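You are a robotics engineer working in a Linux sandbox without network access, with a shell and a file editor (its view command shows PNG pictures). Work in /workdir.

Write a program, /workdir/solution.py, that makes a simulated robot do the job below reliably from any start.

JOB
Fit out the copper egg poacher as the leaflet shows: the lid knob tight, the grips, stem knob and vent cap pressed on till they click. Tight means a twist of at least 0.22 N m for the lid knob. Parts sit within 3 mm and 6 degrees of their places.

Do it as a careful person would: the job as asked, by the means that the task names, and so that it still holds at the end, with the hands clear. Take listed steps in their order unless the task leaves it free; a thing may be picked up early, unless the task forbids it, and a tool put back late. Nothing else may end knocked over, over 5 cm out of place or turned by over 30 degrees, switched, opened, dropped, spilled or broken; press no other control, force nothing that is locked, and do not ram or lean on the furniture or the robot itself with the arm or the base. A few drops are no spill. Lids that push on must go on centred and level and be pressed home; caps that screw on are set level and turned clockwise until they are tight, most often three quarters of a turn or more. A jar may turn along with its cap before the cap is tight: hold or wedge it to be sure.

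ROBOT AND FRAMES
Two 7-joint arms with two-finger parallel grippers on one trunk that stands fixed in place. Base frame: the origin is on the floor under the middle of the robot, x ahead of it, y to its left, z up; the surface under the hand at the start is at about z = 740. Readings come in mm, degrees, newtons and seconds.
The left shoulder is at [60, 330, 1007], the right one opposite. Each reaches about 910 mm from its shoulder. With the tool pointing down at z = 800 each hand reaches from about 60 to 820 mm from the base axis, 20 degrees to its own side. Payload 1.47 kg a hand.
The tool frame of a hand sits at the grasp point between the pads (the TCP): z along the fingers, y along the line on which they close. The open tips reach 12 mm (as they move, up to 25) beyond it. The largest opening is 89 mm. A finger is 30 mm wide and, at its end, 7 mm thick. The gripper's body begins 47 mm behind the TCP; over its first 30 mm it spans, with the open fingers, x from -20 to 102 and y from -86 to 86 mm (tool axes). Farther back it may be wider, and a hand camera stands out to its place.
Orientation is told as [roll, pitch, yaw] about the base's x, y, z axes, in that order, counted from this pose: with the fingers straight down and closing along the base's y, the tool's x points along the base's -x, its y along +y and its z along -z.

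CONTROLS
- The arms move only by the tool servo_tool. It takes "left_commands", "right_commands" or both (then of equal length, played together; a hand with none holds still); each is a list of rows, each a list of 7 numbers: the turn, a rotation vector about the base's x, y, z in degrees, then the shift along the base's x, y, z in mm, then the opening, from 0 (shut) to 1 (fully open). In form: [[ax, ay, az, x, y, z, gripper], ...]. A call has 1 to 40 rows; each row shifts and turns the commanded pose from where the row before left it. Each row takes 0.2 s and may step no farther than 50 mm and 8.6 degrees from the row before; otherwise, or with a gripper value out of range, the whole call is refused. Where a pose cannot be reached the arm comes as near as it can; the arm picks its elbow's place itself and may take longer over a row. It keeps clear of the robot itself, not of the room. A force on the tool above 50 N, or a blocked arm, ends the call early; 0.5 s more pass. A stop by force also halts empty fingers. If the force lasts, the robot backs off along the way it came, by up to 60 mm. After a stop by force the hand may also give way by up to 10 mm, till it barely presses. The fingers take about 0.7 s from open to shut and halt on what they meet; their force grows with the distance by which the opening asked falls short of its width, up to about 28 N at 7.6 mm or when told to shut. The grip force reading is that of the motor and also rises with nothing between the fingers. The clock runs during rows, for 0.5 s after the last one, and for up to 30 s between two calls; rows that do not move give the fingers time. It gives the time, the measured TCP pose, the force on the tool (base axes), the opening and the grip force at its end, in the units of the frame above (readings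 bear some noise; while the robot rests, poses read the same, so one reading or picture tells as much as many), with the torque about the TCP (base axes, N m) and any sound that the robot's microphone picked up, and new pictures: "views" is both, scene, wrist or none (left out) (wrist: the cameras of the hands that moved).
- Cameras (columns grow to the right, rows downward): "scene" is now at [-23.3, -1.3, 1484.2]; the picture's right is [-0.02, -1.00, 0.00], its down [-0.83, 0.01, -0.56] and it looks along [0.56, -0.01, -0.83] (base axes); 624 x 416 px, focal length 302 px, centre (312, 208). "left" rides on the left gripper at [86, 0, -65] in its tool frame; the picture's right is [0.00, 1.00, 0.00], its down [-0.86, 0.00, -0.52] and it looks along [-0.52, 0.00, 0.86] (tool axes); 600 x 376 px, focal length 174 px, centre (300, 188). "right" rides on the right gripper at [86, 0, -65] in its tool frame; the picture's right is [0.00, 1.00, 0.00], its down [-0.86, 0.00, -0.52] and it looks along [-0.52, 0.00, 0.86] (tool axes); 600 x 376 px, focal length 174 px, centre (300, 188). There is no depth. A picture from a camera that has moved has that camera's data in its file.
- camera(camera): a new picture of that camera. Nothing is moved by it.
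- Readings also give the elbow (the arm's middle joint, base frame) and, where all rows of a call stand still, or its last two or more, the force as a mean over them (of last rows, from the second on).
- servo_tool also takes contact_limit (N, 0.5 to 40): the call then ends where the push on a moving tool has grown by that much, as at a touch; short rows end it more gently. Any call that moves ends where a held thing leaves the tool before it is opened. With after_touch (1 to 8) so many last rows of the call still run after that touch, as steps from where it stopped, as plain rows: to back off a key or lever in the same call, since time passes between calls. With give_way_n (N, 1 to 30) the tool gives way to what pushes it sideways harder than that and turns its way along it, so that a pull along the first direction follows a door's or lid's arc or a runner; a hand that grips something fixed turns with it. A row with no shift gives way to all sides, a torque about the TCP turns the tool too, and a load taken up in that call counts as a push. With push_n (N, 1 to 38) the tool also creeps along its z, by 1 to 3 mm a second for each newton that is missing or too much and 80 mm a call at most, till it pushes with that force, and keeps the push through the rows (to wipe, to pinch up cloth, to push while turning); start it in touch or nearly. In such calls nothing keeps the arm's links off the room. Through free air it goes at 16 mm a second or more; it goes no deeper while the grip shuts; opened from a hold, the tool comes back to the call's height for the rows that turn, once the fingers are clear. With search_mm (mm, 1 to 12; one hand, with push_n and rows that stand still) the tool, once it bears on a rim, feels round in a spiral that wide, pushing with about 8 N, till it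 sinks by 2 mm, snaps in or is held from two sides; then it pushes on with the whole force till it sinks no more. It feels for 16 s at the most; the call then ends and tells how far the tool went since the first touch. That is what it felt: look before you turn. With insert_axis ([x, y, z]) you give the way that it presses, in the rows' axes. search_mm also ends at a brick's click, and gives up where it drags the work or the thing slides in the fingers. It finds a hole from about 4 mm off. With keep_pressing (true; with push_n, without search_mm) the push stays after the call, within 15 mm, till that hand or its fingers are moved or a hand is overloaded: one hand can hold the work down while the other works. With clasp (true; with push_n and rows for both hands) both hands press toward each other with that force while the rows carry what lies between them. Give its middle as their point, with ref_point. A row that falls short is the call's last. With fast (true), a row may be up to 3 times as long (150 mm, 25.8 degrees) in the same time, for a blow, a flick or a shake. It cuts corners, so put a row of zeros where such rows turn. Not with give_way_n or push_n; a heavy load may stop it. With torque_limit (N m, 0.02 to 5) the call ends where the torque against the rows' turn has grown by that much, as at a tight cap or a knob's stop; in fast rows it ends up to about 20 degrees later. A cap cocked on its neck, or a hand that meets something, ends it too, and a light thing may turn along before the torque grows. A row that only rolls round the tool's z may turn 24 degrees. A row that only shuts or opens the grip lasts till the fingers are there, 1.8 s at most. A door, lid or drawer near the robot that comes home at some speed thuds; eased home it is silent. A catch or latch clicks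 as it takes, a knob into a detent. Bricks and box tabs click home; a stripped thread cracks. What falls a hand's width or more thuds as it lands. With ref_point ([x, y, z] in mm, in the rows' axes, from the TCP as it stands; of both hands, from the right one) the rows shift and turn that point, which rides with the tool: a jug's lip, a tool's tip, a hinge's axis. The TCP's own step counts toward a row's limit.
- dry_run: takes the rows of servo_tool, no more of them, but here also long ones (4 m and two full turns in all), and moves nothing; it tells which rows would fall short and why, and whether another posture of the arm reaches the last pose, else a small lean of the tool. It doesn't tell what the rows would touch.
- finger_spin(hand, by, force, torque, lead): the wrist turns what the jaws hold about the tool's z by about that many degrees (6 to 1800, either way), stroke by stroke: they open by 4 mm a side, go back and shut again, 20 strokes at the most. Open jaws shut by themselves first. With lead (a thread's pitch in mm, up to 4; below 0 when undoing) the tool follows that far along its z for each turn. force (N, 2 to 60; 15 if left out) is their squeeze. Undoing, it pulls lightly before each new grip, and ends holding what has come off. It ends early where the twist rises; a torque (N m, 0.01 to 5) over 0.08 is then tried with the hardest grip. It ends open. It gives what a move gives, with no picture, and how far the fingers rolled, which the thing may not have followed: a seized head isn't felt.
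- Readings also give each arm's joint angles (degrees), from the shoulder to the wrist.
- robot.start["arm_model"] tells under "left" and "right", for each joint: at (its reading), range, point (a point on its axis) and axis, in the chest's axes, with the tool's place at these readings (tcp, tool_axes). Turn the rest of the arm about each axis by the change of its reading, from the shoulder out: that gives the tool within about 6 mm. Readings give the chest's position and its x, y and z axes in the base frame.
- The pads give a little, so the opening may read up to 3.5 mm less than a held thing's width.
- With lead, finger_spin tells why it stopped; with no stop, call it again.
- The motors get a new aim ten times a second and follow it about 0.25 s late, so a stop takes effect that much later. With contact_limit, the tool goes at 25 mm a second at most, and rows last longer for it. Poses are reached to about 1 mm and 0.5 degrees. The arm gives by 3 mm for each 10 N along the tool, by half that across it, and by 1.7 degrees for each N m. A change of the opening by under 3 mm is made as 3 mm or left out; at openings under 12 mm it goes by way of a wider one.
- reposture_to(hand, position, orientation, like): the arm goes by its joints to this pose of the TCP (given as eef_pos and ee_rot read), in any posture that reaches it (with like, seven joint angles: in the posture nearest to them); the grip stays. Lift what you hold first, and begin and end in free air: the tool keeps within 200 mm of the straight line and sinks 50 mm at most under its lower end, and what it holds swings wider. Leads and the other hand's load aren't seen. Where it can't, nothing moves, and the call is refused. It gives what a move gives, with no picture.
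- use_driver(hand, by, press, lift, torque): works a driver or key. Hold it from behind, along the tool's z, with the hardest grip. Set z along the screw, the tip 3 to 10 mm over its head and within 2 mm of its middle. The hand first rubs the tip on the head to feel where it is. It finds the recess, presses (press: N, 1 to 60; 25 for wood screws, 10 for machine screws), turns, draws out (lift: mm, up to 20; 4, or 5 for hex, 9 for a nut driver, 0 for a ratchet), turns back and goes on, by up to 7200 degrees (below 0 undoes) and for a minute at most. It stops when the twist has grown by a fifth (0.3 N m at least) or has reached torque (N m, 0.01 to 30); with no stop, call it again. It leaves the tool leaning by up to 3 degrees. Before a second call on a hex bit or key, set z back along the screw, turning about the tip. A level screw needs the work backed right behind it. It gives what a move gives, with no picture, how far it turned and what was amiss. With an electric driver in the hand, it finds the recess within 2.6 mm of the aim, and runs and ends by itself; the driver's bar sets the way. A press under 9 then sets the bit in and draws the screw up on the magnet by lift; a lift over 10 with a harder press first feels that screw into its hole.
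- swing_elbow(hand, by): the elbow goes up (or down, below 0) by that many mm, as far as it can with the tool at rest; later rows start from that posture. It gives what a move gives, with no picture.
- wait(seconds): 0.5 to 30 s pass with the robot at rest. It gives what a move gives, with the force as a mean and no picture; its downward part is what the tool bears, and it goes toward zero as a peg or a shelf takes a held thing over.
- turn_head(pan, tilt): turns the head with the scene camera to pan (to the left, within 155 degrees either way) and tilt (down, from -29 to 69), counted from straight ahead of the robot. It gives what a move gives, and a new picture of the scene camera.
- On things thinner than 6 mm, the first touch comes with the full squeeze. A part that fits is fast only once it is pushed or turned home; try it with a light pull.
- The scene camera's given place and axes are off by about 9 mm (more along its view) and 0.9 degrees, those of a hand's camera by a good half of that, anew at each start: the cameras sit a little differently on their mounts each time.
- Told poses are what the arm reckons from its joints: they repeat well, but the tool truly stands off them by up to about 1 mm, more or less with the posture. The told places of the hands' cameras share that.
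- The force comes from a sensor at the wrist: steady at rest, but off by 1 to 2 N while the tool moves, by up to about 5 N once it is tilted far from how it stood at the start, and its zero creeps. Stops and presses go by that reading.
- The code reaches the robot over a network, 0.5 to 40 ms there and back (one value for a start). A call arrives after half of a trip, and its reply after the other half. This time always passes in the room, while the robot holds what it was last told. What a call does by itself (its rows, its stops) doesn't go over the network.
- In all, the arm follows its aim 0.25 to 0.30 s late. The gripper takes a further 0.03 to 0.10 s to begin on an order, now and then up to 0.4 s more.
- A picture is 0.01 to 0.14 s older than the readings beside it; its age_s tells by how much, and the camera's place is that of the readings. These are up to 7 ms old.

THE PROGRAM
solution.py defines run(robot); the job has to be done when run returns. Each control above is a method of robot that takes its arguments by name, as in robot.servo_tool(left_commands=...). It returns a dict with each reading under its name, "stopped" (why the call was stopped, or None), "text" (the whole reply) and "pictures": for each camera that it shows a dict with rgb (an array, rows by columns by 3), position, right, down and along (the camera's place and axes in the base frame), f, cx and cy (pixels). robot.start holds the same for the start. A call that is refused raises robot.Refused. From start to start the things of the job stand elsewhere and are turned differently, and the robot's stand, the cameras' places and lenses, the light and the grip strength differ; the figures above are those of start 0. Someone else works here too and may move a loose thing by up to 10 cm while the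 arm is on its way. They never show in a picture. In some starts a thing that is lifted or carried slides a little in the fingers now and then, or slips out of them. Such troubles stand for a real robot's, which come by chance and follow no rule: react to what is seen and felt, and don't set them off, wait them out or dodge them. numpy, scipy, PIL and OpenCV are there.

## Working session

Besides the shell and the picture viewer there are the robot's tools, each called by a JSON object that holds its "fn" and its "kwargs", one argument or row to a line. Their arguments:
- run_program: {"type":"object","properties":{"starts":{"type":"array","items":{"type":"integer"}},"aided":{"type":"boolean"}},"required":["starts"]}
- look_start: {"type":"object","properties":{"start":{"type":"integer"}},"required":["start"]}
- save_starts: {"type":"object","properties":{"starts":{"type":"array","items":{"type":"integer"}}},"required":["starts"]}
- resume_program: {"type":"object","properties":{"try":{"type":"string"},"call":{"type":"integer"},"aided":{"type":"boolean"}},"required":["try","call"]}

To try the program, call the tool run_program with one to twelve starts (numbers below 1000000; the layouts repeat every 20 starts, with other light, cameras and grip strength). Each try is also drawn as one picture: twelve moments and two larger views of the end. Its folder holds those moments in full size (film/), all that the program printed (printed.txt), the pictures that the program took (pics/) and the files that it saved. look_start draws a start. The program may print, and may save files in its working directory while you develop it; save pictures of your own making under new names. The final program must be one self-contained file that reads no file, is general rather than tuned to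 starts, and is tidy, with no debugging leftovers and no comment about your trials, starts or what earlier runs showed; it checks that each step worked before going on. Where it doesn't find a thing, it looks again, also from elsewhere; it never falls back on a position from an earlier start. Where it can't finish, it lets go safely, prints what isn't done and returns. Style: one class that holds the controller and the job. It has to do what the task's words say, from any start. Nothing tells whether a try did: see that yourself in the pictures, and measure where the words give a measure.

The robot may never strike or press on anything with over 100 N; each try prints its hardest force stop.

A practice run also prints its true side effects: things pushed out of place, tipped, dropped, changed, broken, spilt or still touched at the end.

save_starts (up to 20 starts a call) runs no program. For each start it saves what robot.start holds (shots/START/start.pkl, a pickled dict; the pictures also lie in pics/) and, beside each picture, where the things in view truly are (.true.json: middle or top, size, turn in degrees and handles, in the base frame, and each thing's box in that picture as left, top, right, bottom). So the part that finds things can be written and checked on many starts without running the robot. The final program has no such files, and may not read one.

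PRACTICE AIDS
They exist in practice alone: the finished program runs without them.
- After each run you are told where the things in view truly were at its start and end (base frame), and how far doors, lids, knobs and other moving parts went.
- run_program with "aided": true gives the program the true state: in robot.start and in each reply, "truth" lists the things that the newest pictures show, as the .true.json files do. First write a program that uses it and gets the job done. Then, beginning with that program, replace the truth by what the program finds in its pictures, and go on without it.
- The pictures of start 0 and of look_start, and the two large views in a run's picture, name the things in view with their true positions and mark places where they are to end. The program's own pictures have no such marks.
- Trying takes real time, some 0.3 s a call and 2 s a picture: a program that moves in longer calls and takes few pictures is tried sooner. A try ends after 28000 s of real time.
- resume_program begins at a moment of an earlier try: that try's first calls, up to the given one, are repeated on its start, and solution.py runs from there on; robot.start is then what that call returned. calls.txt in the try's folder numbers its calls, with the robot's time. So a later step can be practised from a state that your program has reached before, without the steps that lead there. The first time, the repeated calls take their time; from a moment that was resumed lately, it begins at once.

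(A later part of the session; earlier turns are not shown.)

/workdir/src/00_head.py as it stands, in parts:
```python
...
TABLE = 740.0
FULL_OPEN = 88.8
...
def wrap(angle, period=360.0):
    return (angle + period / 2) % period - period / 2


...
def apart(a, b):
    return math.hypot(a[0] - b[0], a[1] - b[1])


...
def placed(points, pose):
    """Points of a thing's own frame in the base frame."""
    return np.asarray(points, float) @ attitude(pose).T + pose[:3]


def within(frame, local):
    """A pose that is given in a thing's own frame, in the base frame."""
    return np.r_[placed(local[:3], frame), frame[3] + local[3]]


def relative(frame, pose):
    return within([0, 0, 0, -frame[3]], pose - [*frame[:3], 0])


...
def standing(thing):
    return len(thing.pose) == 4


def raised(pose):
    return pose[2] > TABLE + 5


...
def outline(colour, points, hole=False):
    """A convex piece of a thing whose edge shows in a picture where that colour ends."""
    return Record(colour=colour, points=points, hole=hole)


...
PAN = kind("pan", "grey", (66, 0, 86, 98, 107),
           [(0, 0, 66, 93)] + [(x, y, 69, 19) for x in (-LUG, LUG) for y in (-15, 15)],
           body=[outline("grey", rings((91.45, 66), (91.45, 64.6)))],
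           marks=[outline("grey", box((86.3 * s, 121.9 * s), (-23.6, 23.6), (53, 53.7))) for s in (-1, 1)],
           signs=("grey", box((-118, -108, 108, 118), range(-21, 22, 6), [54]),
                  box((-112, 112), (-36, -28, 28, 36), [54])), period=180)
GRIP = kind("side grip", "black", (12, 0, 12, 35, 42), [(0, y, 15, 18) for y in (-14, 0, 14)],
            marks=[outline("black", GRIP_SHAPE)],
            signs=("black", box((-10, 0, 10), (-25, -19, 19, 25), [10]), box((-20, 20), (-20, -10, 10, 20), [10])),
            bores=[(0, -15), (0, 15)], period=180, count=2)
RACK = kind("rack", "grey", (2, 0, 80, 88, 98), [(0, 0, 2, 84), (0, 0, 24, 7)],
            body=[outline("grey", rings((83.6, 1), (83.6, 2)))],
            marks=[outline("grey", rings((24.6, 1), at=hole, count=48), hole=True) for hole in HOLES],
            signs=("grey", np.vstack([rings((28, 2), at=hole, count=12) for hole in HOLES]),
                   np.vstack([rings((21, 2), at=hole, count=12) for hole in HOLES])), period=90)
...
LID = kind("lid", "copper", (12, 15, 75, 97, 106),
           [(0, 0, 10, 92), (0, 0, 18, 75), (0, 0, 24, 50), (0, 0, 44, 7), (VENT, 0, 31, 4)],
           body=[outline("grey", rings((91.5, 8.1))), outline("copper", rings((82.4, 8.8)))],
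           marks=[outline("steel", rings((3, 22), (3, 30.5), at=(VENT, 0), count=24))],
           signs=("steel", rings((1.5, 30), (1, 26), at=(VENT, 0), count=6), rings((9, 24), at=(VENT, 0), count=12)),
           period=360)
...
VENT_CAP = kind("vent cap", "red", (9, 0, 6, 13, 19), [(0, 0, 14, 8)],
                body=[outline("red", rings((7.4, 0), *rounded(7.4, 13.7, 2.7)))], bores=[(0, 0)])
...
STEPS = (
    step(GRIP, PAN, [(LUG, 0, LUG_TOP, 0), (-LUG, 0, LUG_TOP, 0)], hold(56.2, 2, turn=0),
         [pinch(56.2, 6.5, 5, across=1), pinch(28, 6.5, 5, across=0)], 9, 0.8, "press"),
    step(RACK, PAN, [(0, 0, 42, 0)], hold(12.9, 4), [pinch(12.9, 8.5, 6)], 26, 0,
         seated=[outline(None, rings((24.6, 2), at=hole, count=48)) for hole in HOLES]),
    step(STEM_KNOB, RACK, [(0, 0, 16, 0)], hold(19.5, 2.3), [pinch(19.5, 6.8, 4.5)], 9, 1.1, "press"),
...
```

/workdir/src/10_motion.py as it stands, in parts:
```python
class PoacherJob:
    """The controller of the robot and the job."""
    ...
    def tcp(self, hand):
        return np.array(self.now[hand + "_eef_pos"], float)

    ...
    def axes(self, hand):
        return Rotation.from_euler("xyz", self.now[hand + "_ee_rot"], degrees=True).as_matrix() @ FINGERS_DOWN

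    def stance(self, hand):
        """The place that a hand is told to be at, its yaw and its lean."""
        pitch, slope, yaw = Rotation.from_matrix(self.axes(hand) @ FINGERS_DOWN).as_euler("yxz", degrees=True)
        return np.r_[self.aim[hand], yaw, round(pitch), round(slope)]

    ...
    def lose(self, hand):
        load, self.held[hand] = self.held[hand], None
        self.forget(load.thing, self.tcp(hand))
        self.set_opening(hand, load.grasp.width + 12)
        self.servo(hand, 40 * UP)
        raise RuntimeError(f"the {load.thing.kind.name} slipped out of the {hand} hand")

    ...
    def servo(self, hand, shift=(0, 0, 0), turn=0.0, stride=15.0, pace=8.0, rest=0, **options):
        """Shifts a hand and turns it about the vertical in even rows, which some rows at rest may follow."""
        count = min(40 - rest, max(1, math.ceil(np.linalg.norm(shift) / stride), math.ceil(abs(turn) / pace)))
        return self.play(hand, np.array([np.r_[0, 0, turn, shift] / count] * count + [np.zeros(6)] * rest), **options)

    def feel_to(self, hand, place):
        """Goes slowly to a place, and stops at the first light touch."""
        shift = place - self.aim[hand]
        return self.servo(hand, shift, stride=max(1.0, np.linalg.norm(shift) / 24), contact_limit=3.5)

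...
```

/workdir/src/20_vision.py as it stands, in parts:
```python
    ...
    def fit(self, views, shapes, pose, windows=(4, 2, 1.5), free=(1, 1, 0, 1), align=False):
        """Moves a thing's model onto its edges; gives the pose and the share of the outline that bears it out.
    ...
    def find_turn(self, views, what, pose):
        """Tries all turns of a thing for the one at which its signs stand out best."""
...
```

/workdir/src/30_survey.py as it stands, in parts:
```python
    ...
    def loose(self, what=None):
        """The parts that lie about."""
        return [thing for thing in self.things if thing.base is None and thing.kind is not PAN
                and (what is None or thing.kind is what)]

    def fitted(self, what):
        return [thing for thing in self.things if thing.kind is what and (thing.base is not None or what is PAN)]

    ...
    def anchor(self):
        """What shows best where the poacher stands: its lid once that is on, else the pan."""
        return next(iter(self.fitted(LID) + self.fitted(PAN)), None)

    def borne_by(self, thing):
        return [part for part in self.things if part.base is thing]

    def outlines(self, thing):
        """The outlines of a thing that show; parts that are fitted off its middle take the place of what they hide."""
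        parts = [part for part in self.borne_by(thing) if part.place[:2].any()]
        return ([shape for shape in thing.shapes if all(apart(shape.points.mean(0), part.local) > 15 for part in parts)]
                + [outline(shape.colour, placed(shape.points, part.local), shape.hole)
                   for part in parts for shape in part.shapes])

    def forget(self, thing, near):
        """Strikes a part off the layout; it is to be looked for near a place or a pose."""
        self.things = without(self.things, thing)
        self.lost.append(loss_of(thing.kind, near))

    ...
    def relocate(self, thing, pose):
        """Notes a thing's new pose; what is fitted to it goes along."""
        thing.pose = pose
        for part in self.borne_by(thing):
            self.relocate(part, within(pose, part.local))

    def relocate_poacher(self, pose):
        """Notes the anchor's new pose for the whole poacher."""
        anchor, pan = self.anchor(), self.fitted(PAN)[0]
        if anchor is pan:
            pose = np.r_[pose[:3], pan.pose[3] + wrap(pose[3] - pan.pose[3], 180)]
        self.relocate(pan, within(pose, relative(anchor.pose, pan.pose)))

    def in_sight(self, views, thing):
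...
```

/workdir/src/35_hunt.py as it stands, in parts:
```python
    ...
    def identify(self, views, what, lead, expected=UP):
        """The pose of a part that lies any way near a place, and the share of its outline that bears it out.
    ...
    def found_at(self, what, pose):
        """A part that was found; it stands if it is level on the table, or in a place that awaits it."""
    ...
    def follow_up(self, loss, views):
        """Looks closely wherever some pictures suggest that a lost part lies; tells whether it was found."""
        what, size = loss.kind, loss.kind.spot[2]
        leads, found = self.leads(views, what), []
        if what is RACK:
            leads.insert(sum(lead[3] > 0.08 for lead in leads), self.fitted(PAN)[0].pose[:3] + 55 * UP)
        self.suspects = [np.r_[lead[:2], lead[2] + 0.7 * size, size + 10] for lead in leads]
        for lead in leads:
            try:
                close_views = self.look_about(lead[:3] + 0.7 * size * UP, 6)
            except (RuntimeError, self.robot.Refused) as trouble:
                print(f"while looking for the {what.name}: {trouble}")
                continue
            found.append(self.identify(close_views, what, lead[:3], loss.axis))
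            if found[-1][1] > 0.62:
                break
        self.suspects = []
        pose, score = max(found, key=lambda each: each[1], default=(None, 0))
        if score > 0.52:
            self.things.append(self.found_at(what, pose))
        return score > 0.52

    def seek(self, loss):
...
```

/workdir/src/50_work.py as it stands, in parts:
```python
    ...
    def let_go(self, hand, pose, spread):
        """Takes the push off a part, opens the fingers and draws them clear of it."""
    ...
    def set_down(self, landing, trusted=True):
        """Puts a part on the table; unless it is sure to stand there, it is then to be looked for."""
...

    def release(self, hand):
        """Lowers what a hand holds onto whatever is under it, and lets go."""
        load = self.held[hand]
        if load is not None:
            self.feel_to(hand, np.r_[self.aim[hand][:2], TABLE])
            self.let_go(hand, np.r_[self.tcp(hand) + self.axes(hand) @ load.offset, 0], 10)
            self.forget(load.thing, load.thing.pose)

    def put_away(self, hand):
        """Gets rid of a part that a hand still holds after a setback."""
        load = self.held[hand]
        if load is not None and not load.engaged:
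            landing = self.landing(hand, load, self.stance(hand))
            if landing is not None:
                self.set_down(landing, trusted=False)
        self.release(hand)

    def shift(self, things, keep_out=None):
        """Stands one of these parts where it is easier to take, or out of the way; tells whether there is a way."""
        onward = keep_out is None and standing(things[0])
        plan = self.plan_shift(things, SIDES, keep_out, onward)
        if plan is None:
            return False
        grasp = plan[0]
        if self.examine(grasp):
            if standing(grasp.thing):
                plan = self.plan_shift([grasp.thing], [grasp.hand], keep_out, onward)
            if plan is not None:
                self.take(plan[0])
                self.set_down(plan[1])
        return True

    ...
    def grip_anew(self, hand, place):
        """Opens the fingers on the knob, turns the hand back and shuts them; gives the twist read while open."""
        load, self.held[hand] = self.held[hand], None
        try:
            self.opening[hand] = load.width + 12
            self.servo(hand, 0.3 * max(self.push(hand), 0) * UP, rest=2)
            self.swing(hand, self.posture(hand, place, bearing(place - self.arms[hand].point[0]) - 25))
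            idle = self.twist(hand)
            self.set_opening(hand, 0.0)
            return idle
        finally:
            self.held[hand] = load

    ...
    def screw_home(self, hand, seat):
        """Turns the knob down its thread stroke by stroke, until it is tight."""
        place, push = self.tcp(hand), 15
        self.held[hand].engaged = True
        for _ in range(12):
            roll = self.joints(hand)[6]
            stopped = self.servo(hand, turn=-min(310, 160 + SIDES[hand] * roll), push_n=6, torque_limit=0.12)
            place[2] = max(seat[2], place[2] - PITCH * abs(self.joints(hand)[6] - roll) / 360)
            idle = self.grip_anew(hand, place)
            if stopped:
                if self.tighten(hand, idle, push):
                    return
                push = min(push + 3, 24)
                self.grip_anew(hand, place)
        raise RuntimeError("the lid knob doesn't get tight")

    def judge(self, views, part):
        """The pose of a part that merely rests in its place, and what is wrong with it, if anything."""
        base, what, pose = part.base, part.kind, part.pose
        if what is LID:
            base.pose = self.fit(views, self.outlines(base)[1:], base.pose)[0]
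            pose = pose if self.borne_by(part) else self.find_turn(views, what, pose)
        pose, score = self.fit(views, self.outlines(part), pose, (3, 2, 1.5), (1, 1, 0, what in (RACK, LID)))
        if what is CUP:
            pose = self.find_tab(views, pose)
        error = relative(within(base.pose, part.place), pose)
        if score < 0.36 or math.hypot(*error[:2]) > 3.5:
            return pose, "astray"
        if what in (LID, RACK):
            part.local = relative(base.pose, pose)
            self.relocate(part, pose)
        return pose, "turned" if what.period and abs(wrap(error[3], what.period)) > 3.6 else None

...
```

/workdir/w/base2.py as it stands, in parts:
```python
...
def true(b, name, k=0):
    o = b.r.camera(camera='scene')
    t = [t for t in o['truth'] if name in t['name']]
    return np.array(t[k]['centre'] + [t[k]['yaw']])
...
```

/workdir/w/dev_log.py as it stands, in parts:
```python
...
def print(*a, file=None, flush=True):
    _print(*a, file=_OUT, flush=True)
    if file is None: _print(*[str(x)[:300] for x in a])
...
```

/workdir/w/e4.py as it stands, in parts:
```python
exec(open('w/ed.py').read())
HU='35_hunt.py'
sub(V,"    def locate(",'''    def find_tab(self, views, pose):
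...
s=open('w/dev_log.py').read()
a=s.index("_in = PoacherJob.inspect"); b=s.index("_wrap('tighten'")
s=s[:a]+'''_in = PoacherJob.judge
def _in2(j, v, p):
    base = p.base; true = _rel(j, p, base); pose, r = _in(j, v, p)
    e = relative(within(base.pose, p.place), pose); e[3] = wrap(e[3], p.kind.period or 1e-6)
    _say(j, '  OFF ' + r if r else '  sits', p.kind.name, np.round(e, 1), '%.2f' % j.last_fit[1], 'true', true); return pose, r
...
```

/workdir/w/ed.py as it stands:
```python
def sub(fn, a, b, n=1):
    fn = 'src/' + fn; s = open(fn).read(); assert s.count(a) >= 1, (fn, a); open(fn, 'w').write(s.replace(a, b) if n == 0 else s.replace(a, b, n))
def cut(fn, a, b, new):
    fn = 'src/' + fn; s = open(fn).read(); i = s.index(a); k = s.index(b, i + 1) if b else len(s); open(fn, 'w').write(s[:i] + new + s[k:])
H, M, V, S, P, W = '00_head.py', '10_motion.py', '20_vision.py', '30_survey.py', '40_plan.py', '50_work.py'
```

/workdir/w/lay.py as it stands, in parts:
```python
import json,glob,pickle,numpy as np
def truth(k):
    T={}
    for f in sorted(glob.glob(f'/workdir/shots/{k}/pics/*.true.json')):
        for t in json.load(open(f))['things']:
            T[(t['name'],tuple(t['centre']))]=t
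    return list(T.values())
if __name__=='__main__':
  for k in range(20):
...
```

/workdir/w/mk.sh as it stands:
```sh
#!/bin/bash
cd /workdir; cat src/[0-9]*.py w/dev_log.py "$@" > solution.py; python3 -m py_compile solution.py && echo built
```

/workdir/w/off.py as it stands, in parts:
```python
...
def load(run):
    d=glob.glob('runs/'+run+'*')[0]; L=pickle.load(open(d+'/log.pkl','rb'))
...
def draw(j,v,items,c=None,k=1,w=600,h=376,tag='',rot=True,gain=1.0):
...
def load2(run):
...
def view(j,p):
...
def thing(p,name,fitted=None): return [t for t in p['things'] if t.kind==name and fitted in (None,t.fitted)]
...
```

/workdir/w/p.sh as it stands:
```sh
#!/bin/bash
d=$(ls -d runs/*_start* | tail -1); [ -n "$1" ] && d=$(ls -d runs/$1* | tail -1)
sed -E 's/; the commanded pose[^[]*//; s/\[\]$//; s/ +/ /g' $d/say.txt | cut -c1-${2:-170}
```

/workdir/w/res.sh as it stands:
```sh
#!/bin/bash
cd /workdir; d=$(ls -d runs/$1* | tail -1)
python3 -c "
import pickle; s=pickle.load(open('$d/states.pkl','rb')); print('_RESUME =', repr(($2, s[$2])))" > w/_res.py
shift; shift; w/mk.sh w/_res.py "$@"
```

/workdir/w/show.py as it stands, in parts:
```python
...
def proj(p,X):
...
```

```bash
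cd /workdir; export OMP_NUM_THREADS=1 OPENBLAS_NUM_THREADS=1; nproc; cat > w/j1.py <<'EOF'
exec(open('w/off.py').read())
rng=np.random.default_rng(0)
runs=[os.path.basename(d) for d in sorted(glob.glob('runs/04[0-6]*')) if os.path.exists(d+'/log.pkl')]
res=[]
for run in runs:
    try: j,L=load2(run)
    except Exception as e: print(run,'skip'); continue
    i=0
    while i<len(L)-1:
        p,q=L[i],L[i+1]
        lid=thing(p,'lid',True)
        if not(lid and p['cam']==q['cam']!='scene' and not p['held'] and not q['held'] and p['truth'] and apart(p['state'][p['cam']+'_eef_pos'],lid[0].pose)<60 and apart(q['state'][p['cam']+'_eef_pos'],lid[0].pose)<60): i+=1; continue
        i+=2
        T=[t for t in p['truth']+q['truth'] if t['name']=='copper pan']
        if not T: continue
        t=T[0]; true=np.r_[t['centre'][:2],740,t['yaw']]
        views=[view(j,p),view(j,q)]
        grips=[outline(s.colour,placed(s.points,pl)) for pl in STEPS[0].places for s in GRIP.marks]
        g=true+np.r_[rng.normal(0,1.5,2),0,rng.uniform(-40,40)]
        t0=time.time(); a=j.find_turn(views,PAN,g); a1,s1=j.fit(views,grips,a,(6,3,2)); t1=time.time()-t0
        print(run,i,'turn %.1f'%wrap(a[3]-true[3],180),'fit',np.r_[a1[:2]-true[:2],wrap(a1[3]-true[3],180)].round(1),'%.2f %.2fs'%(s1,t1))
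EOF
python3 w/j1.py
```

```text
1
040_start14 84 turn -2.0 fit [ 0.3 -0.2  0. ] 0.72 0.04s
040_start14 86 turn -2.0 fit [-0.4  0.2 -0. ] 0.64 0.04s
040_start14 91 turn 1.0 fit [-0.5  0.4 -0. ] 0.67 0.04s
040_start14 93 turn -2.0 fit [ 0.1 -0.5  0.1] 0.79 0.04s
040_start14 98 turn 3.0 fit [ 0.1 -0.8  0.2] 0.87 0.04s
040_start14 100 turn 0.0 fit [ 0.1 -0.5  0.1] 0.83 0.04s
040_start14 105 turn 0.0 fit [ 0.2 -0.6  0.1] 0.83 0.03s
040_start9 105 turn -1.0 fit [ 0.5 -0.4 -0.5] 0.83 0.04s
040_start9 107 turn -1.0 fit [ 0.2 -0.1 -0.3] 0.78 0.04s
040_start9 112 turn -1.0 fit [ 0.5 -0.1 -0.3] 0.81 0.04s
040_start9 114 turn -1.0 fit [ 0.5 -0.4 -0.9] 0.64 0.04s
040_start9 119 turn 1.0 fit [0.7 0.6 0.3] 0.74 0.04s
040_start9 121 turn 1.0 fit [ 0.  -0.7  0.3] 0.67 0.04s
040_start9 125 turn 1.0 fit [0.2 0.5 0.7] 0.58 0.04s
040_start9 127 turn -2.0 fit [-0.1 -0.2  0.1] 0.70 0.04s
040_start9 129 turn 1.0 fit [-0.5  0.2  0.5] 0.81 0.04s
040_start9 131 turn 1.0 fit [1.5 0.2 0.2] 0.68 0.04s
040_start9 133 turn 1.0 fit [-0.4 -0.5  0.4] 0.63 0.04s
040_start9 145 turn 0.0 fit [ 0.5 -0.6  0.2] 0.68 0.04s
040_start9 150 turn 3.0 fit [ 0.2 -0.8 -0.1] 0.67 0.03s
041_start10 278 turn -1.0 fit [ 0.1 -0.2  0.4] 0.63 0.04s
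041_start10 280 turn 2.0 fit [-0.   0.1  0.5] 0.68 0.04s
041_start10 285 turn 2.0 fit [0.1 0.2 0.5] 0.69 0.04s
041_start10 287 turn -1.0 fit [-1.4 -0.8  0.7] 0.76 0.04s
041_start10 301 turn -1.0 fit [-1.3  0.4  1.1] 0.82 0.04s
041_start10 305 turn -1.0 fit [-1.3 -0.9  0.7] 0.82 0.05s
041_start10 307 turn 2.0 fit [-1.4 -0.3  0.7] 0.79 0.04s
041_start10 345 turn 2.0 fit [ 0.1 -0.3  0.6] 0.68 0.04s
041_start10 349 turn -1.0 fit [-1.5 -0.5  0.5] 0.85 0.04s
041_start10 351 turn -1.0 fit [-1.2 -0.2  0.6] 0.76 0.04s
042_start10 133 turn 1.0 fit [-0.5  0.3  0. ] 0.74 0.04s
042_start10 135 turn 1.0 fit [-0.2  0.2  0.1] 0.68 0.04s
042_start10 140 turn 1.0 fit [-0.3  0.4  0.1] 0.65 0.04s
042_start10 142 turn 1.0 fit [-1.6 -0.1  0.2] 0.80 0.04s
042_start10 147 turn 1.0 fit [-1.7 -0.3  0.2] 0.70 0.04s
042_start10 149 turn 1.0 fit [-1.4 -0.5  0.1] 0.85 0.03s
042_start10 154 turn 1.0 fit [-1.1 -0.3  0.2] 0.86 0.03s
042_start11 188 turn 1.0 fit [-0.4  0.6  0.3] 0.65 0.04s
042_start11 190 turn 1.0 fit [-0.2 -0.6  0.3] 0.71 0.04s
042_start11 194 turn 1.0 fit [-0.5 -0.9  0.2] 0.87 0.05s
042_start11 196 turn 1.0 fit [-0.1  0.6  0.3] 0.91 0.05s
042_start11 198 turn 1.0 fit [ 0.  -0.7  0.1] 0.70 0.04s
042_start11 200 turn 1.0 fit [-0.5 -0.3  0.3] 0.73 0.05s
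042_start11 202 turn 1.0 fit [0.  0.8 0.3] 0.89 0.04s
042_start11 214 turn -2.0 fit [-0.2 -0.6  0.3] 0.71 0.04s
042_start11 219 turn 1.0 fit [-0.2 -0.5  0.3] 0.76 0.04s
042_start11 221 turn 1.0 fit [-0.1 -0.6  0.2] 0.66 0.04s
042_start11 226 turn 1.0 fit [-0.7 -1.4 -0. ] 0.66 0.04s
042_start11 228 turn 1.0 fit [-0.5 -0.6 -0.1] 0.89 0.04s
042_start11 233 turn -2.0 fit [-0.6 -0.1 -0. ] 0.85 0.03s
042_start12 179 turn -1.0 fit [ 0.2  0.2 -0.2] 0.77 0.04s
042_start12 181 turn -1.0 fit [-0.1 -0.3 -0.2] 0.74 0.04s
042_start12 195 turn -1.0 fit [-0.1 -0.5 -0.3] 0.67 0.04s
042_start12 200 turn -1.0 fit [ 0.   0.4 -0.2] 0.63 0.04s
042_start12 202 turn 2.0 fit [ 1.6 -0.5 -0.3] 0.66 0.04s
042_start12 207 turn 2.0 fit [ 1.1 -0.7 -0.4] 0.64 0.04s
042_start12 209 turn -1.0 fit [-0.3  0.1 -0.4] 0.82 0.04s
042_start12 214 turn 2.0 fit [-0.1  0.5 -0.5] 0.81 0.04s
044_start10 skip
045_start13 skip
046_start13 skip
```

```bash
cd /workdir; export OMP_NUM_THREADS=1 OPENBLAS_NUM_THREADS=1; cat > w/j2.py <<'EOF'
exec(open('w/off.py').read())
rng=np.random.default_rng(0)
runs=[os.path.basename(d) for d in sorted(glob.glob('runs/0[2-4]*')) if os.path.exists(d+'/log.pkl')]
res=[]
for run in runs:
    try: j,L=load2(run)
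    except Exception as e: continue
    i=0
    while i<len(L)-1:
        p,q=L[i],L[i+1]
        try: lid=thing(p,'lid',True)
        except Exception: break
        if not(lid and p['cam']==q['cam']!='scene' and not p['held'] and not q['held'] and p.get('truth') and apart(p['state'][p['cam']+'_eef_pos'],lid[0].pose)<60 and apart(q['state'][p['cam']+'_eef_pos'],lid[0].pose)<60): i+=1; continue
        i+=2
        T=[t for t in p['truth']+q['truth'] if t['name']=='copper lid']
        if not T or thing(p,'vent cap',True): continue
        t=T[0]; true=np.r_[t['centre'][:2],800,t['yaw']]
        views=[view(j,p),view(j,q)]
        g=true+np.r_[rng.normal(0,1,2),0,0]
        g,s=j.fit(views,LID.body[1:],g,(7,3,1.5),(1,1,0,0),align=True)
        a=j.find_turn(views,LID,g); a1,s1=j.fit(views,LID.body[1:]+LID.marks,a,(3,2,1.5))
        e=wrap(a[3]-true[3]); e1=wrap(a1[3]-true[3])
        res.append((bool(thing(p,'lid knob',True)),e,e1))
        if abs(e1)>1.5: print(run,i,'knob',res[-1][0],'turn %.1f'%e,'fit %.1f %.2f'%(e1,s1))
res=np.array(res); print(len(res),res[:,0].sum(),res[:,1:].std(0))
EOF
python3 w/j2.py
```

```text
034_start16 2 knob False turn -150.0 fit -149.6 0.94
150 37.0 [12.24 12.17]
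```

```bash
cd /workdir; export OMP_NUM_THREADS=1 OPENBLAS_NUM_THREADS=1; cat > w/j3.py <<'EOF'
exec(open('w/off.py').read())
j,L=load2('034_start16')
ims=[draw(j,view(j,p),[],k=1) for p in L[2:4]]
cv2.imwrite('w/o.png',np.hstack(ims)[...,::-1])
print([ (t['name'],t['centre'],t['yaw']) for t in L[2]['truth'] if 'lid' in t['name'] or 'cap' in t['name']], thing(L[2],'lid'))
EOF
python3 w/j3.py
```

```text
[('copper lid', [440.0, 101.0, 822.0], 177.0), ('lid knob', [223.0, -273.0, 753.0], -54.0), ('vent cap', [280.0, -184.0, 747.0], -17.0)] [namespace(kind='lid', pose=array([439.3 , 100.07, 800.  , 176.74]), fitted=True)]
```

View /workdir/w/o.png

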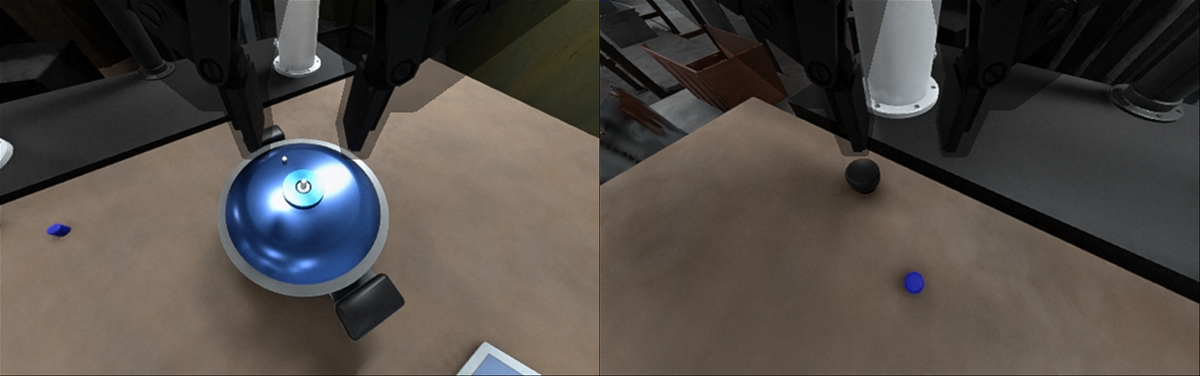

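```bash
cd /workdir; cat > w/e.py <<'EOF'
exec(open('w/ed.py').read())
sub(W,"self.opening[hand] = load.width + 12\n            self.servo(hand, 0.3 * max","self.opening[hand] = FULL_OPEN\n            self.servo(hand, 0.3 * max")
sub(W,'''            base.pose = self.fit(views, self.outlines(base)[1:], base.pose)[0]
            pose = pose if self.borne_by(part) else self.find_turn(views, what, pose)
''','''            found, score = self.fit(views, self.outlines(base)[1:], self.find_turn(views, PAN, base.pose), (6, 3, 2))
            if score > 0.4:
                self.relocate(base, np.r_[found[:3], base.pose[3] + wrap(found[3] - base.pose[3], 180)])
            pose = pose if self.fitted(VENT_CAP) else self.find_turn(views, what, pose)
''')
EOF
python3 w/e.py; sed -n '/def judge/,/def true_up/p' src/50_work.py; tail -30 runs/045_start13/say.txt | cut -c1-170
```

```text
    def judge(self, views, part):
        """The pose of a part that merely rests in its place, and what is wrong with it, if anything."""
        base, what, pose = part.base, part.kind, part.pose
        if what is LID:
            found, score = self.fit(views, self.outlines(base)[1:], self.find_turn(views, PAN, base.pose), (6, 3, 2))
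            if score > 0.4:
                self.relocate(base, np.r_[found[:3], base.pose[3] + wrap(found[3] - base.pose[3], 180)])
            pose = pose if self.fitted(VENT_CAP) else self.find_turn(views, what, pose)
        pose, score = self.fit(views, self.outlines(part), pose, (3, 2, 1.5), (1, 1, 0, what in (RACK, LID)))
        if what is CUP:
            pose = self.find_tab(views, pose)
        error = relative(within(base.pose, part.place), pose)
        if score < 0.36 or math.hypot(*error[:2]) > 3.5:
            return pose, "astray"
        if what in (LID, RACK):
            part.local = relative(base.pose, pose)
            self.relocate(part, pose)
        return pose, "turned" if what.period and abs(wrap(error[3], what.period)) > 3.6 else None

    def true_up(self, hand, part, knob):
 1751 #76   in [0.  0.  3.8] F [ 0.2 -0.2 -0.6] j3 2
setback: the lid knob slipped out of the left hand
 1791 #76 == lid knob call 863 lost lid knob
 1800 #78   poacher [561.48   0.65 800.   314.79] d [-1.14 -5.69  0.   10.21] 0.03
 1808 #80   poacher [570.84 -39.76 800.    35.35] d [ 0.02 -0.37  0.   -0.04] 0.96
 1808 #80 == lid knob call 872 lost lid knob
 1817 #84   leads lid knob [671.37 -28.82 806.     0.36] [573.87 -36.32 843.5    0.34] [468.87 -43.82 806.     0.33] [693.87 -36.32 783.5    0.32]
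 1832 #90   identify lid knob [671. -29. 806.] [669. -32. 795. -35.  -9.  68.] tilt 68 sc 0.33 true err [111.1   8.6 -47.2] tilt 0
 1852 #96   identify lid knob [574. -36. 844.] [571. -40. 834. 159.  -2.  -1.] tilt 2 sc 0.64 true err [ 0.4 -0.6 -0. ] tilt 0
 1852 #96 == lid knob call 905
 1863 #98   poacher [570.48 -39.34 800.    35.48] d [-0.36  0.41  0.    0.13] 0.91
 1863 #98   OFF turned lid [ 0.1 -2.1  0.   7.2] 0.91 true [-0.8  1.1  0.  27. ]
 1873 #98 took lid knob right [570.59 -39.97 836.8  158.73] yaw 210 lean 0 0 off [ 0.7  0.  33.8] w 33.5
 1873 #98   in [0.  0.  3.8] F [-0.7  0.   0.7] j3 2
 1905 #98     tighten True (-0.01, 15) [571.5 -38.9 868.5] y-17.1 F[-3.  -1.6 14.6] T0.28 w33.3
 1905 #98   screwed [571.5 -38.9 868.5] y-17.1 F[-3.  -1.6 14.6] T0.28 w33.3
 1918 #100   poacher [571.49 -38.67 800.    36.03] d [1.   0.67 0.   0.55] 0.90
 1918 #100   OFF turned lid [ 0.9 -3.3  0.   8. ] 0.90 true [-1.1 -0.8  0.  27. ]
 1930 #104   OFF astray lid [ 1.  -5.1  0.   9. ] 0.95 true [-1.1 -0.8  0.  27. ]
the lid is astray
 1930 #104 == vent cap call 940
 1941 #106   poacher [571.47 -39.18 800.    35.75] d [-0.02 -0.51  0.   -0.28] 0.91
 1941 #106   OFF astray lid [ 0.4 -4.   0.   9.4] 0.91 true [-1.1 -0.8  0.  27. ]
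 1964 #108 took vent cap left [ 545.86 -183.12  740.     -1.48] yaw 60 lean 0 0 off [-0.41  0.   27.3 ] w 14.8
 1976 #109   in [ 0.1  -0.19  1.  ] F [ 0.5 -0.2  0.1] j3 4
 1977 #109   pressed [605.1 -14.6 851.2] y34.1 F[-3.9  1.8  9.2] T-0.03 w14.8
 1989 #111   poacher [571.78 -39.47 800.    35.39] d [ 1.23 -2.05  0.    1.3 ] 0.93
 1989 #111   OFF astray lid [ 6.5 16.8  0.  -3.1] 0.93 true [-1.   0.2  0.  26. ]
the poacher is fitted out
cpu 70
```

```bash
cd /workdir; cat > w/e.py <<'EOF'
exec(open('w/ed.py').read())
sub(W,"self.relocate(base, np.r_[found[:3], base.pose[3] + wrap(found[3] - base.pose[3], 180)])","base.pose = np.r_[found[:3], base.pose[3] + wrap(found[3] - base.pose[3], 180)]")
sub(W,'''        if score < 0.36 or math.hypot(*error[:2]) > 3.5:
            return pose, "astray"
        if what in (LID, RACK):
            part.local = relative(base.pose, pose)
            self.relocate(part, pose)
''','''        if score > 0.36 and what in (LID, RACK):
            part.local = relative(base.pose, pose)
            self.relocate(part, pose)
        if score <= 0.36 or math.hypot(*error[:2]) > 3.5:
            return pose, "astray"
''')
EOF
python3 w/e.py; grep -n "==" runs/045_start13/say.txt | tail; ls runs/045_start13; w/res.sh 045_start13 905
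```

```text
31: 1381 #27 == lid call 700
43: 1449 #34 == collar call 723
51: 1510 #41 == lid knob call 746
57: 1610 #46 == lid knob call 778 lost lid knob
60: 1627 #50 == lid knob call 787 lost lid knob
66: 1722 #74 == lid knob call 843
72: 1791 #76 == lid knob call 863 lost lid knob
75: 1808 #80 == lid knob call 872 lost lid knob
79: 1852 #96 == lid knob call 905
90: 1930 #104 == vent cap call 940
calls.txt
film
film.png
log.pkl
pics
printed.txt
say.txt
solution.py
states.pkl
built
```

{"fn": "resume_program", "kwargs": {
  "try": "045_start13",
  "call": 905,
  "aided": true
}}

```text
start 13: the program ran to its end; ended at 2636 s after 431 calls; force stops 1, the hardest at 50 N; side effects: none; picture: runs/047_start13/film.png
truly, at the start (base frame, mm): copper pan middle [565.0, -20.0, 773.0], turned -90.0 degrees; cup rack middle [723.0, 330.0, 752.0], turned 164.0 degrees; egg cup middle [398.0, 159.0, 761.0], turned -12.0 degrees; egg cup middle [519.0, 339.0, 761.0], turned -1.0 degrees; egg cup middle [423.0, 420.0, 761.0], turned 15.0 degrees; egg cup middle [560.0, 178.0, 761.0], turned 46.0 degrees; copper lid middle [576.0, -376.0, 762.0], turned -89.0 degrees; brass knob collar middle [467.0, -199.0, 744.0], turned -91.0 degrees; side grip middle [369.0, -38.0, 747.0], turned -174.0 degrees; side grip middle [403.0, 32.0, 747.0], turned 68.0 degrees; stem knob middle [459.0, 229.0, 747.0], turned -137.0 degrees; lid knob middle [436.0, -33.0, 753.0], turned -78.0 degrees; vent cap middle [545.0, -183.0, 747.0], turned -148.0 degrees
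truly, at the end (base frame, mm): copper pan middle [648.0, -2.0, 773.0], turned -91.0 degrees; cup rack middle [649.0, -3.0, 794.0], turned 179.0 degrees; egg cup middle [683.0, -37.0, 782.0], turned -45.0 degrees; egg cup middle [684.0, 30.0, 782.0], turned 43.0 degrees; egg cup middle [616.0, 32.0, 782.0], turned 134.0 degrees; egg cup middle [615.0, -36.0, 782.0], turned -136.0 degrees; copper lid middle [531.0, 125.0, 762.0], turned -112.0 degrees; brass knob collar middle [531.0, 126.0, 768.0], turned -92.0 degrees; side grip middle [649.0, 110.0, 802.0], turned -89.0 degrees; side grip middle [647.0, -114.0, 802.0], turned 89.0 degrees; stem knob middle [649.0, -3.0, 805.0], turned -138.0 degrees; lid knob middle [531.0, 125.0, 787.0], turned -82.0 degrees; vent cap middle [545.0, -183.0, 747.0], turned -148.0 degrees
setback: the right hand missed the lid knob
setback: the left arm was stopped: stopped in row 11 (left hand): the force on the tool passed its limit at 50 N (the readings are from after the stop); the commanded pose is now the measured one
setback: the poacher isn't where it was
setback: the poacher isn't where it was
setback: the poacher isn't where it was
setback: the poacher isn't where it was
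setback: the poacher isn't where it was
setback: the poacher isn't where it was
setback: the poacher isn't where it was
not fitted: 1 x lid knob, 1 x vent cap
cpu 117
```

```bash
cd /workdir; w/p.sh 047 | head -70; sed -n 895,935p runs/047_start13/calls.txt | cut -c1-200; sed -n 895,912p runs/045_start13/calls.txt | cut -c1-200
```

```text
 1855 #0 == lid knob call 905
 1860 #2 poacher [573.4 -35.24 800. 21.7 ] d [ 2.55 4.52 0. -13.65] 0.02
 1870 #4 poacher [640.46 5.34 800. 289.17] d [0.13 0.23 0. 0.51] 0.91
 1870 #4 OFF turned lid [-1.1 1.7 0. 18.1] 0.91 true [ 1. -2. 0. 19.]
 1882 #4 MISS [570.59 -39.97 871.25] yaw 210 lean 0 0 width 33.5 last ('short by', array([-0.09, 0.17, -0.85]), 'w', 0.0)
setback: the right hand missed the lid knob
 1882 #4 == lid knob call 919 lost lid knob
 1892 #6 poacher [640.85 4.79 800. 289.47] d [ 0.38 -0.56 0. 0.3 ] 0.96
 1892 #6 == lid knob call 924 lost lid knob
 1911 #10 leads lid knob [634.13 6.17 843.5 0.27] [782.5 45. 746. 0.19] [679.13 111.17 776. 0.18] [671.63 6.17 821. 0.17]
 1929 #16 identify lid knob [634. 6. 844.] [641. 5. 834. 43. -1. 1.] tilt 1 sc 0.53 true err [ 0.7 -0.3 -0.3] tilt 0
 1953 #21 identify lid knob [782. 45. 746.] [ 812. 21. 753. -174. -62. -65.] tilt 90 sc 0.08 true err [162.7 25.1 -94.1] tilt 0
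 1974 #27 identify lid knob [679. 111. 776.] [ 655. 119. 804. -103. 142. -14.] tilt 142 sc 0.11 true err [ 13.7 106. -53.4] tilt 0
 1996 #33 identify lid knob [672. 6. 821.] [645. 3. 827. 151. -6. -1.] tilt 6 sc 0.59 true err [ 4.7 -0.8 -6.6] tilt 0
 1996 #33 == lid knob call 987
 2012 #33 took lid knob left [644.89 2.97 827.45 150.55 -5.54 -0.98] yaw -260 lean 0 0 off [ 1.04 -0. 39.75] w 33.5
 2012 #33 ! stopped in row 11 (left hand): the force on the tool passed its limit at 50 N (the readings are from after the stop)[] [450.5, 131.3, 801.6]
setback: the left arm was stopped: stopped in row 11 (left hand): the force on the tool passed its limit at 50 N (the readings are from after the stop)
 2014 #33 == lid knob call 992
 2021 #33 set down [530. 125. 740. 105.55] yaw -305 pitch -6
 2021 #33 == lid knob call 997 lost lid knob
 2030 #35 poacher [640.85 4.79 800. 289.47] d [0. 0. 0. 0.] 0.00
 2040 #37 poacher [640.85 4.79 800. 289.47] d [0. 0. 0. 0.] 0.00
 2049 #39 poacher [640.85 4.79 800. 289.47] d [0. 0. 0. 0.] 0.00
 2096 #54 survey stem(641,2,91) side(636,116,91) pan(639,4,91) egg(675,37,46) vent(546,-183,33) collar(641,5,289) side(642,-108,91) rack(641,2,91) egg(607,36,136) egg(676
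 2105 #56 poacher [640.85 4.79 800. 289.47] d [0. 0. 0. 0.] 0.00
setback: the poacher isn't where it was
 2105 #56 == lid knob call 1047 lost lid knob
 2114 #58 poacher [640.85 4.79 800. 289.47] d [0. 0. 0. 0.] 0.00
 2124 #60 poacher [640.85 4.79 800. 289.47] d [0. 0. 0. 0.] 0.00
 2134 #62 poacher [640.85 4.79 800. 289.47] d [0. 0. 0. 0.] 0.00
 2181 #77 survey stem(641,2,91) side(636,116,91) pan(639,4,91) egg(675,37,46) vent(546,-183,37) collar(641,5,289) side(642,-108,91) rack(641,2,91) egg(607,36,136) egg(676
 2191 #79 poacher [640.85 4.79 800. 289.47] d [0. 0. 0. 0.] 0.00
setback: the poacher isn't where it was
 2191 #79 == lid knob call 1095 lost lid knob
 2200 #81 poacher [640.85 4.79 800. 289.47] d [0. 0. 0. 0.] 0.00
 2210 #83 poacher [640.85 4.79 800. 289.47] d [0. 0. 0. 0.] 0.00
 2220 #85 poacher [640.85 4.79 800. 289.47] d [0. 0. 0. 0.] 0.00
 2270 #100 survey stem(641,2,91) side(636,116,91) pan(639,4,91) egg(675,37,46) vent(546,-183,42) collar(641,5,289) side(642,-108,91) rack(641,2,91) egg(607,36,136) egg(67
 2279 #102 poacher [640.85 4.79 800. 289.47] d [0. 0. 0. 0.] 0.00
setback: the poacher isn't where it was
 2279 #102 == lid knob call 1143 lost lid knob
 2289 #104 poacher [640.85 4.79 800. 289.47] d [0. 0. 0. 0.] 0.00
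 2299 #106 poacher [640.85 4.79 800. 289.47] d [0. 0. 0. 0.] 0.00
 2309 #108 poacher [640.85 4.79 800. 289.47] d [0. 0. 0. 0.] 0.00
 2361 #123 survey stem(641,2,91) side(636,116,91) pan(639,4,91) egg(675,37,46) vent(546,-183,49) collar(641,5,289) side(642,-108,91) rack(641,2,91) egg(607,36,136) egg(67
 2372 #125 poacher [640.85 4.79 800. 289.47] d [0. 0. 0. 0.] 0.00
setback: the poacher isn't where it was
 2372 #125 == lid knob call 1191 lost lid knob
 2381 #127 poacher [640.85 4.79 800. 289.47] d [0. 0. 0. 0.] 0.00
 2390 #129 poacher [640.85 4.79 800. 289.47] d [0. 0. 0. 0.] 0.00
 2400 #131 poacher [640.85 4.79 800. 289.47] d [0. 0. 0. 0.] 0.00
 2450 #146 survey stem(641,2,91) side(636,116,91) pan(639,4,91) egg(675,37,46) vent(546,-183,53) collar(641,5,289) side(642,-108,91) rack(641,2,91) egg(607,36,136) egg(67
 2459 #148 poacher [640.85 4.79 800. 289.47] d [0. 0. 0. 0.] 0.00
setback: the poacher isn't where it was
 2459 #148 == lid knob call 1239 lost lid knob
 2469 #150 poacher [640.85 4.79 800. 289.47] d [0. 0. 0. 0.] 0.00
 2478 #152 poacher [640.85 4.79 800. 289.47] d [0. 0. 0. 0.] 0.00
 2488 #154 poacher [640.85 4.79 800. 289.47] d [0. 0. 0. 0.] 0.00
 2539 #169 survey stem(641,2,91) side(636,116,91) pan(639,4,91) egg(675,37,46) vent(546,-183,62) collar(641,5,289) side(642,-108,91) rack(641,2,91) egg(607,36,136) egg(67
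 2549 #171 poacher [640.85 4.79 800. 289.47] d [0. 0. 0. 0.] 0.00
setback: the poacher isn't where it was
 2549 #171 == lid knob call 1287 lost lid knob
 2559 #173 poacher [640.85 4.79 800. 289.47] d [0. 0. 0. 0.] 0.00
 2568 #175 poacher [640.85 4.79 800. 289.47] d [0. 0. 0. 0.] 0.00
 2577 #177 poacher [640.85 4.79 800. 289.47] d [0. 0. 0. 0.] 0.00
 2624 #192 survey stem(641,2,91) side(636,116,91) pan(639,4,91) egg(675,37,46) vent(546,-184,62) collar(641,5,289) side(642,-108,91) rack(641,2,91) egg(607,36,136) egg(67
 2632 #194 poacher [640.85 4.79 800. 289.47] d [0. 0. 0. 0.] 0.00
setback: the poacher isn't where it was
not fitted: 1 x lid knob, 1 x vent cap
895 1845.1 s camera
896 1847.1 s reposture_to
897 1847.1 s camera
898 1849.1 s reposture_to
899 1849.1 s camera
900 1851.0 s reposture_to
901 1851.0 s camera
902 1853.0 s reposture_to
903 1853.0 s camera
904 1855.1 s reposture_to
905 1855.1 s camera
906 1856.7 s reposture_to
907 1856.7 s camera
908 1860.5 s reposture_to
909 1860.5 s camera
910 1865.5 s reposture_to
911 1865.5 s camera
912 1869.9 s reposture_to
913 1869.9 s camera
914 1872.1 s servo_tool
915 1873.5 s reposture_to
916 1878.8 s servo_tool
917 1880.1 s servo_tool
918 1881.2 s servo_tool
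919 1882.2 s servo_tool
920 1884.7 s reposture_to
921 1888.2 s reposture_to
922 1888.2 s camera
923 1892.5 s reposture_to
924 1892.5 s camera
925 1897.2 s reposture_to
926 1898.4 s servo_tool
927 1903.3 s reposture_to
928 1903.3 s camera
929 1905.9 s reposture_to
930 1905.9 s camera
931 1908.5 s reposture_to
932 1908.5 s camera
933 1911.0 s reposture_to
934 1911.0 s camera
935 1913.9 s reposture_to
895 1842.5 s camera
896 1844.5 s reposture_to
897 1844.5 s camera
898 1846.4 s reposture_to
899 1846.4 s camera
900 1848.4 s reposture_to
901 1848.4 s camera
902 1850.3 s reposture_to
903 1850.3 s camera
904 1852.3 s reposture_to
905 1852.3 s camera
906 1859.2 s reposture_to
907 1859.2 s camera
908 1862.9 s reposture_to
909 1862.9 s camera
910 1865.4 s servo_tool
911 1866.4 s reposture_to
912 1871.7 s servo_tool
```

View /workdir/runs/047_start13/film.png

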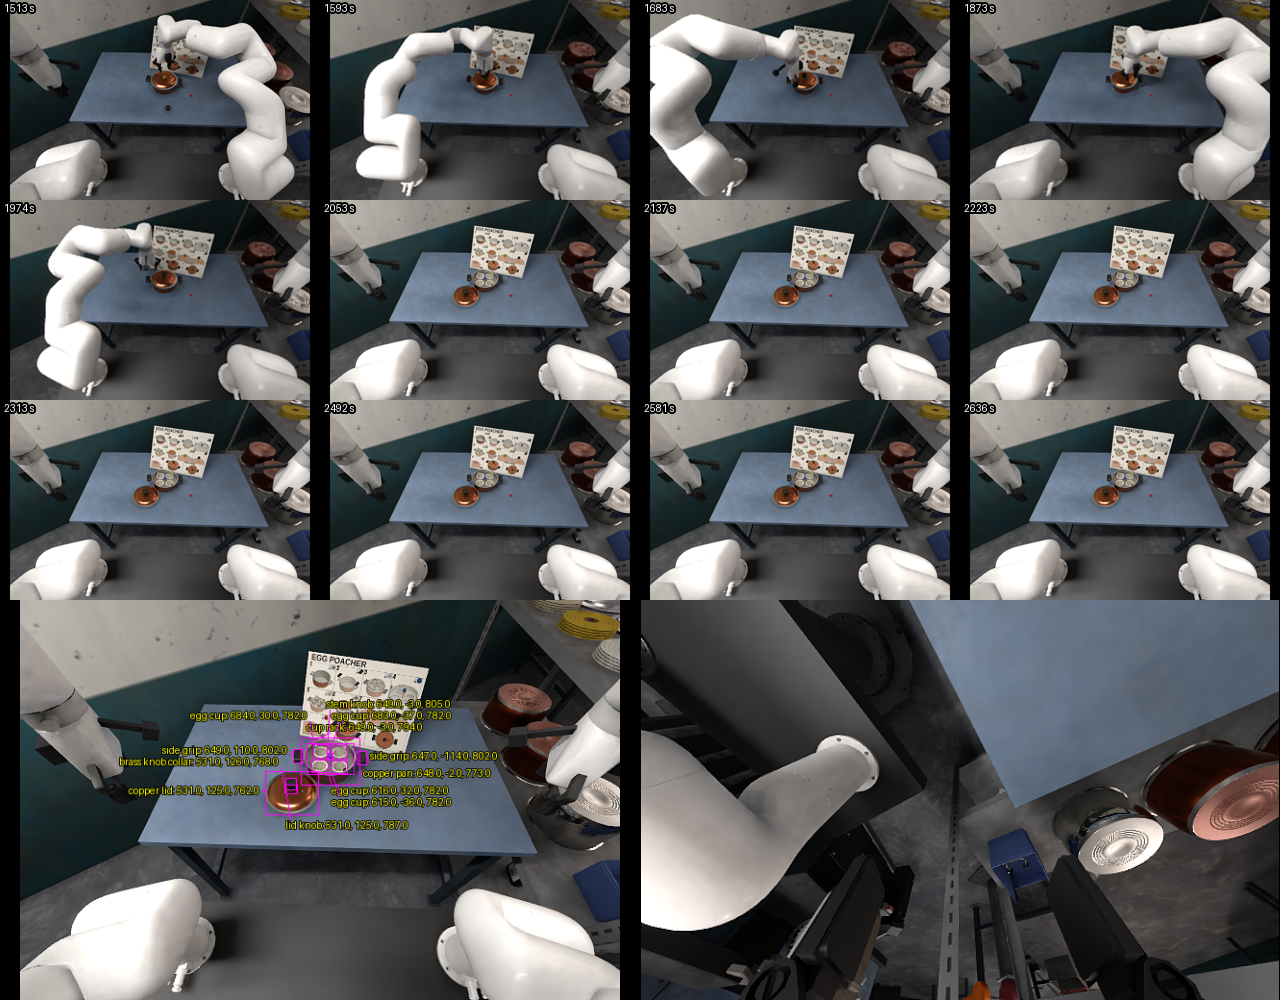

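```bash
cd /workdir; cat > w/e.py <<'EOF'
exec(open('w/ed.py').read())
sub(M,'''        self.forget(load.thing, self.tcp(hand))
        self.set_opening''','''        if not load.engaged:
            self.forget(load.thing, self.tcp(hand))
        self.set_opening''')
cut(W,'    def release(self','    def shift(self','''    def release(self, hand):
        """Lets go of what a hand holds: on its thread, or else lowered onto whatever is under it."""
        load = self.held[hand]
        if load is not None and load.engaged:
            self.let_go(hand, load.thing.pose, 10)
        elif load is not None:
            self.feel_to(hand, np.r_[self.aim[hand][:2], TABLE])
            self.let_go(hand, np.r_[self.tcp(hand) + self.axes(hand) @ load.offset, 0], 10)
            self.forget(load.thing, load.thing.pose)

    def put_away(self, hand):
        """Gets rid of a part that a hand still holds after a setback."""
        load = self.held[hand]
        if load is not None and not load.engaged:
            landing = self.landing(hand, load, self.stance(hand))
            if landing is not None:
                self.set_down(landing, trusted=False)
        self.release(hand)

''')
sub(W,'''        place, push = self.tcp(hand), 15
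        self.held[hand].engaged = True
''','''        load, place, push = self.held[hand], self.tcp(hand), 15
        load.engaged, load.thing.pose = True, np.r_[place + self.axes(hand) @ load.offset, 0]
''')
sub(S,'''        """Notes the anchor's new pose for the whole poacher."""''','''        """Notes the anchor's new pose for the whole poacher, and for what rests in it."""''')
sub(S,'''        self.relocate(pan, within(pose, relative(anchor.pose, pan.pose)))
''','''        for part in filter(standing, self.loose()):
            if raised(part.pose):
                part.pose = within(pose, relative(anchor.pose, part.pose))
        self.relocate(pan, within(pose, relative(anchor.pose, pan.pose)))
''')
sub('35_hunt.py','''            found.append(self.identify(close_views, what, lead[:3], loss.axis))
            if found[-1][1] > 0.62:
                break
        self.suspects = []
        pose, score = max(found, key=lambda each: each[1], default=(None, 0))
        if score > 0.52:
            self.things.append(self.found_at(what, pose))
        return score > 0.52
''','''            pose, score = self.identify(close_views, what, lead[:3], loss.axis)
            part = self.found_at(what, pose)
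            found.append((part, score + 0.1 * (standing(part) and raised(part.pose))))
            if found[-1][1] > 0.62:
                break
        self.suspects = []
        part, score = max(found, key=lambda each: each[1], default=(None, 0))
        if score > 0.52:
            self.things.append(part)
        return score > 0.52
''')
EOF
python3 w/e.py
cat > w/dev_t.py <<'EOF'

_tk = PoacherJob.take
def _tk2(j, g):
    _tk(j, g)
    if g.thing.kind in (LID, RACK): j.held[g.hand].turn += 14
PoacherJob.take = _tk2
_ins = PoacherJob.inspect
def _ins2(j, h, v, p):
    if p.kind in (LID, RACK) and not j.borne_by(p):
        j.judge(v, p); return True
    return _ins(j, h, v, p)
PoacherJob.inspect = _ins2
EOF
w/mk.sh w/dev_t.py
```

```text
built
```

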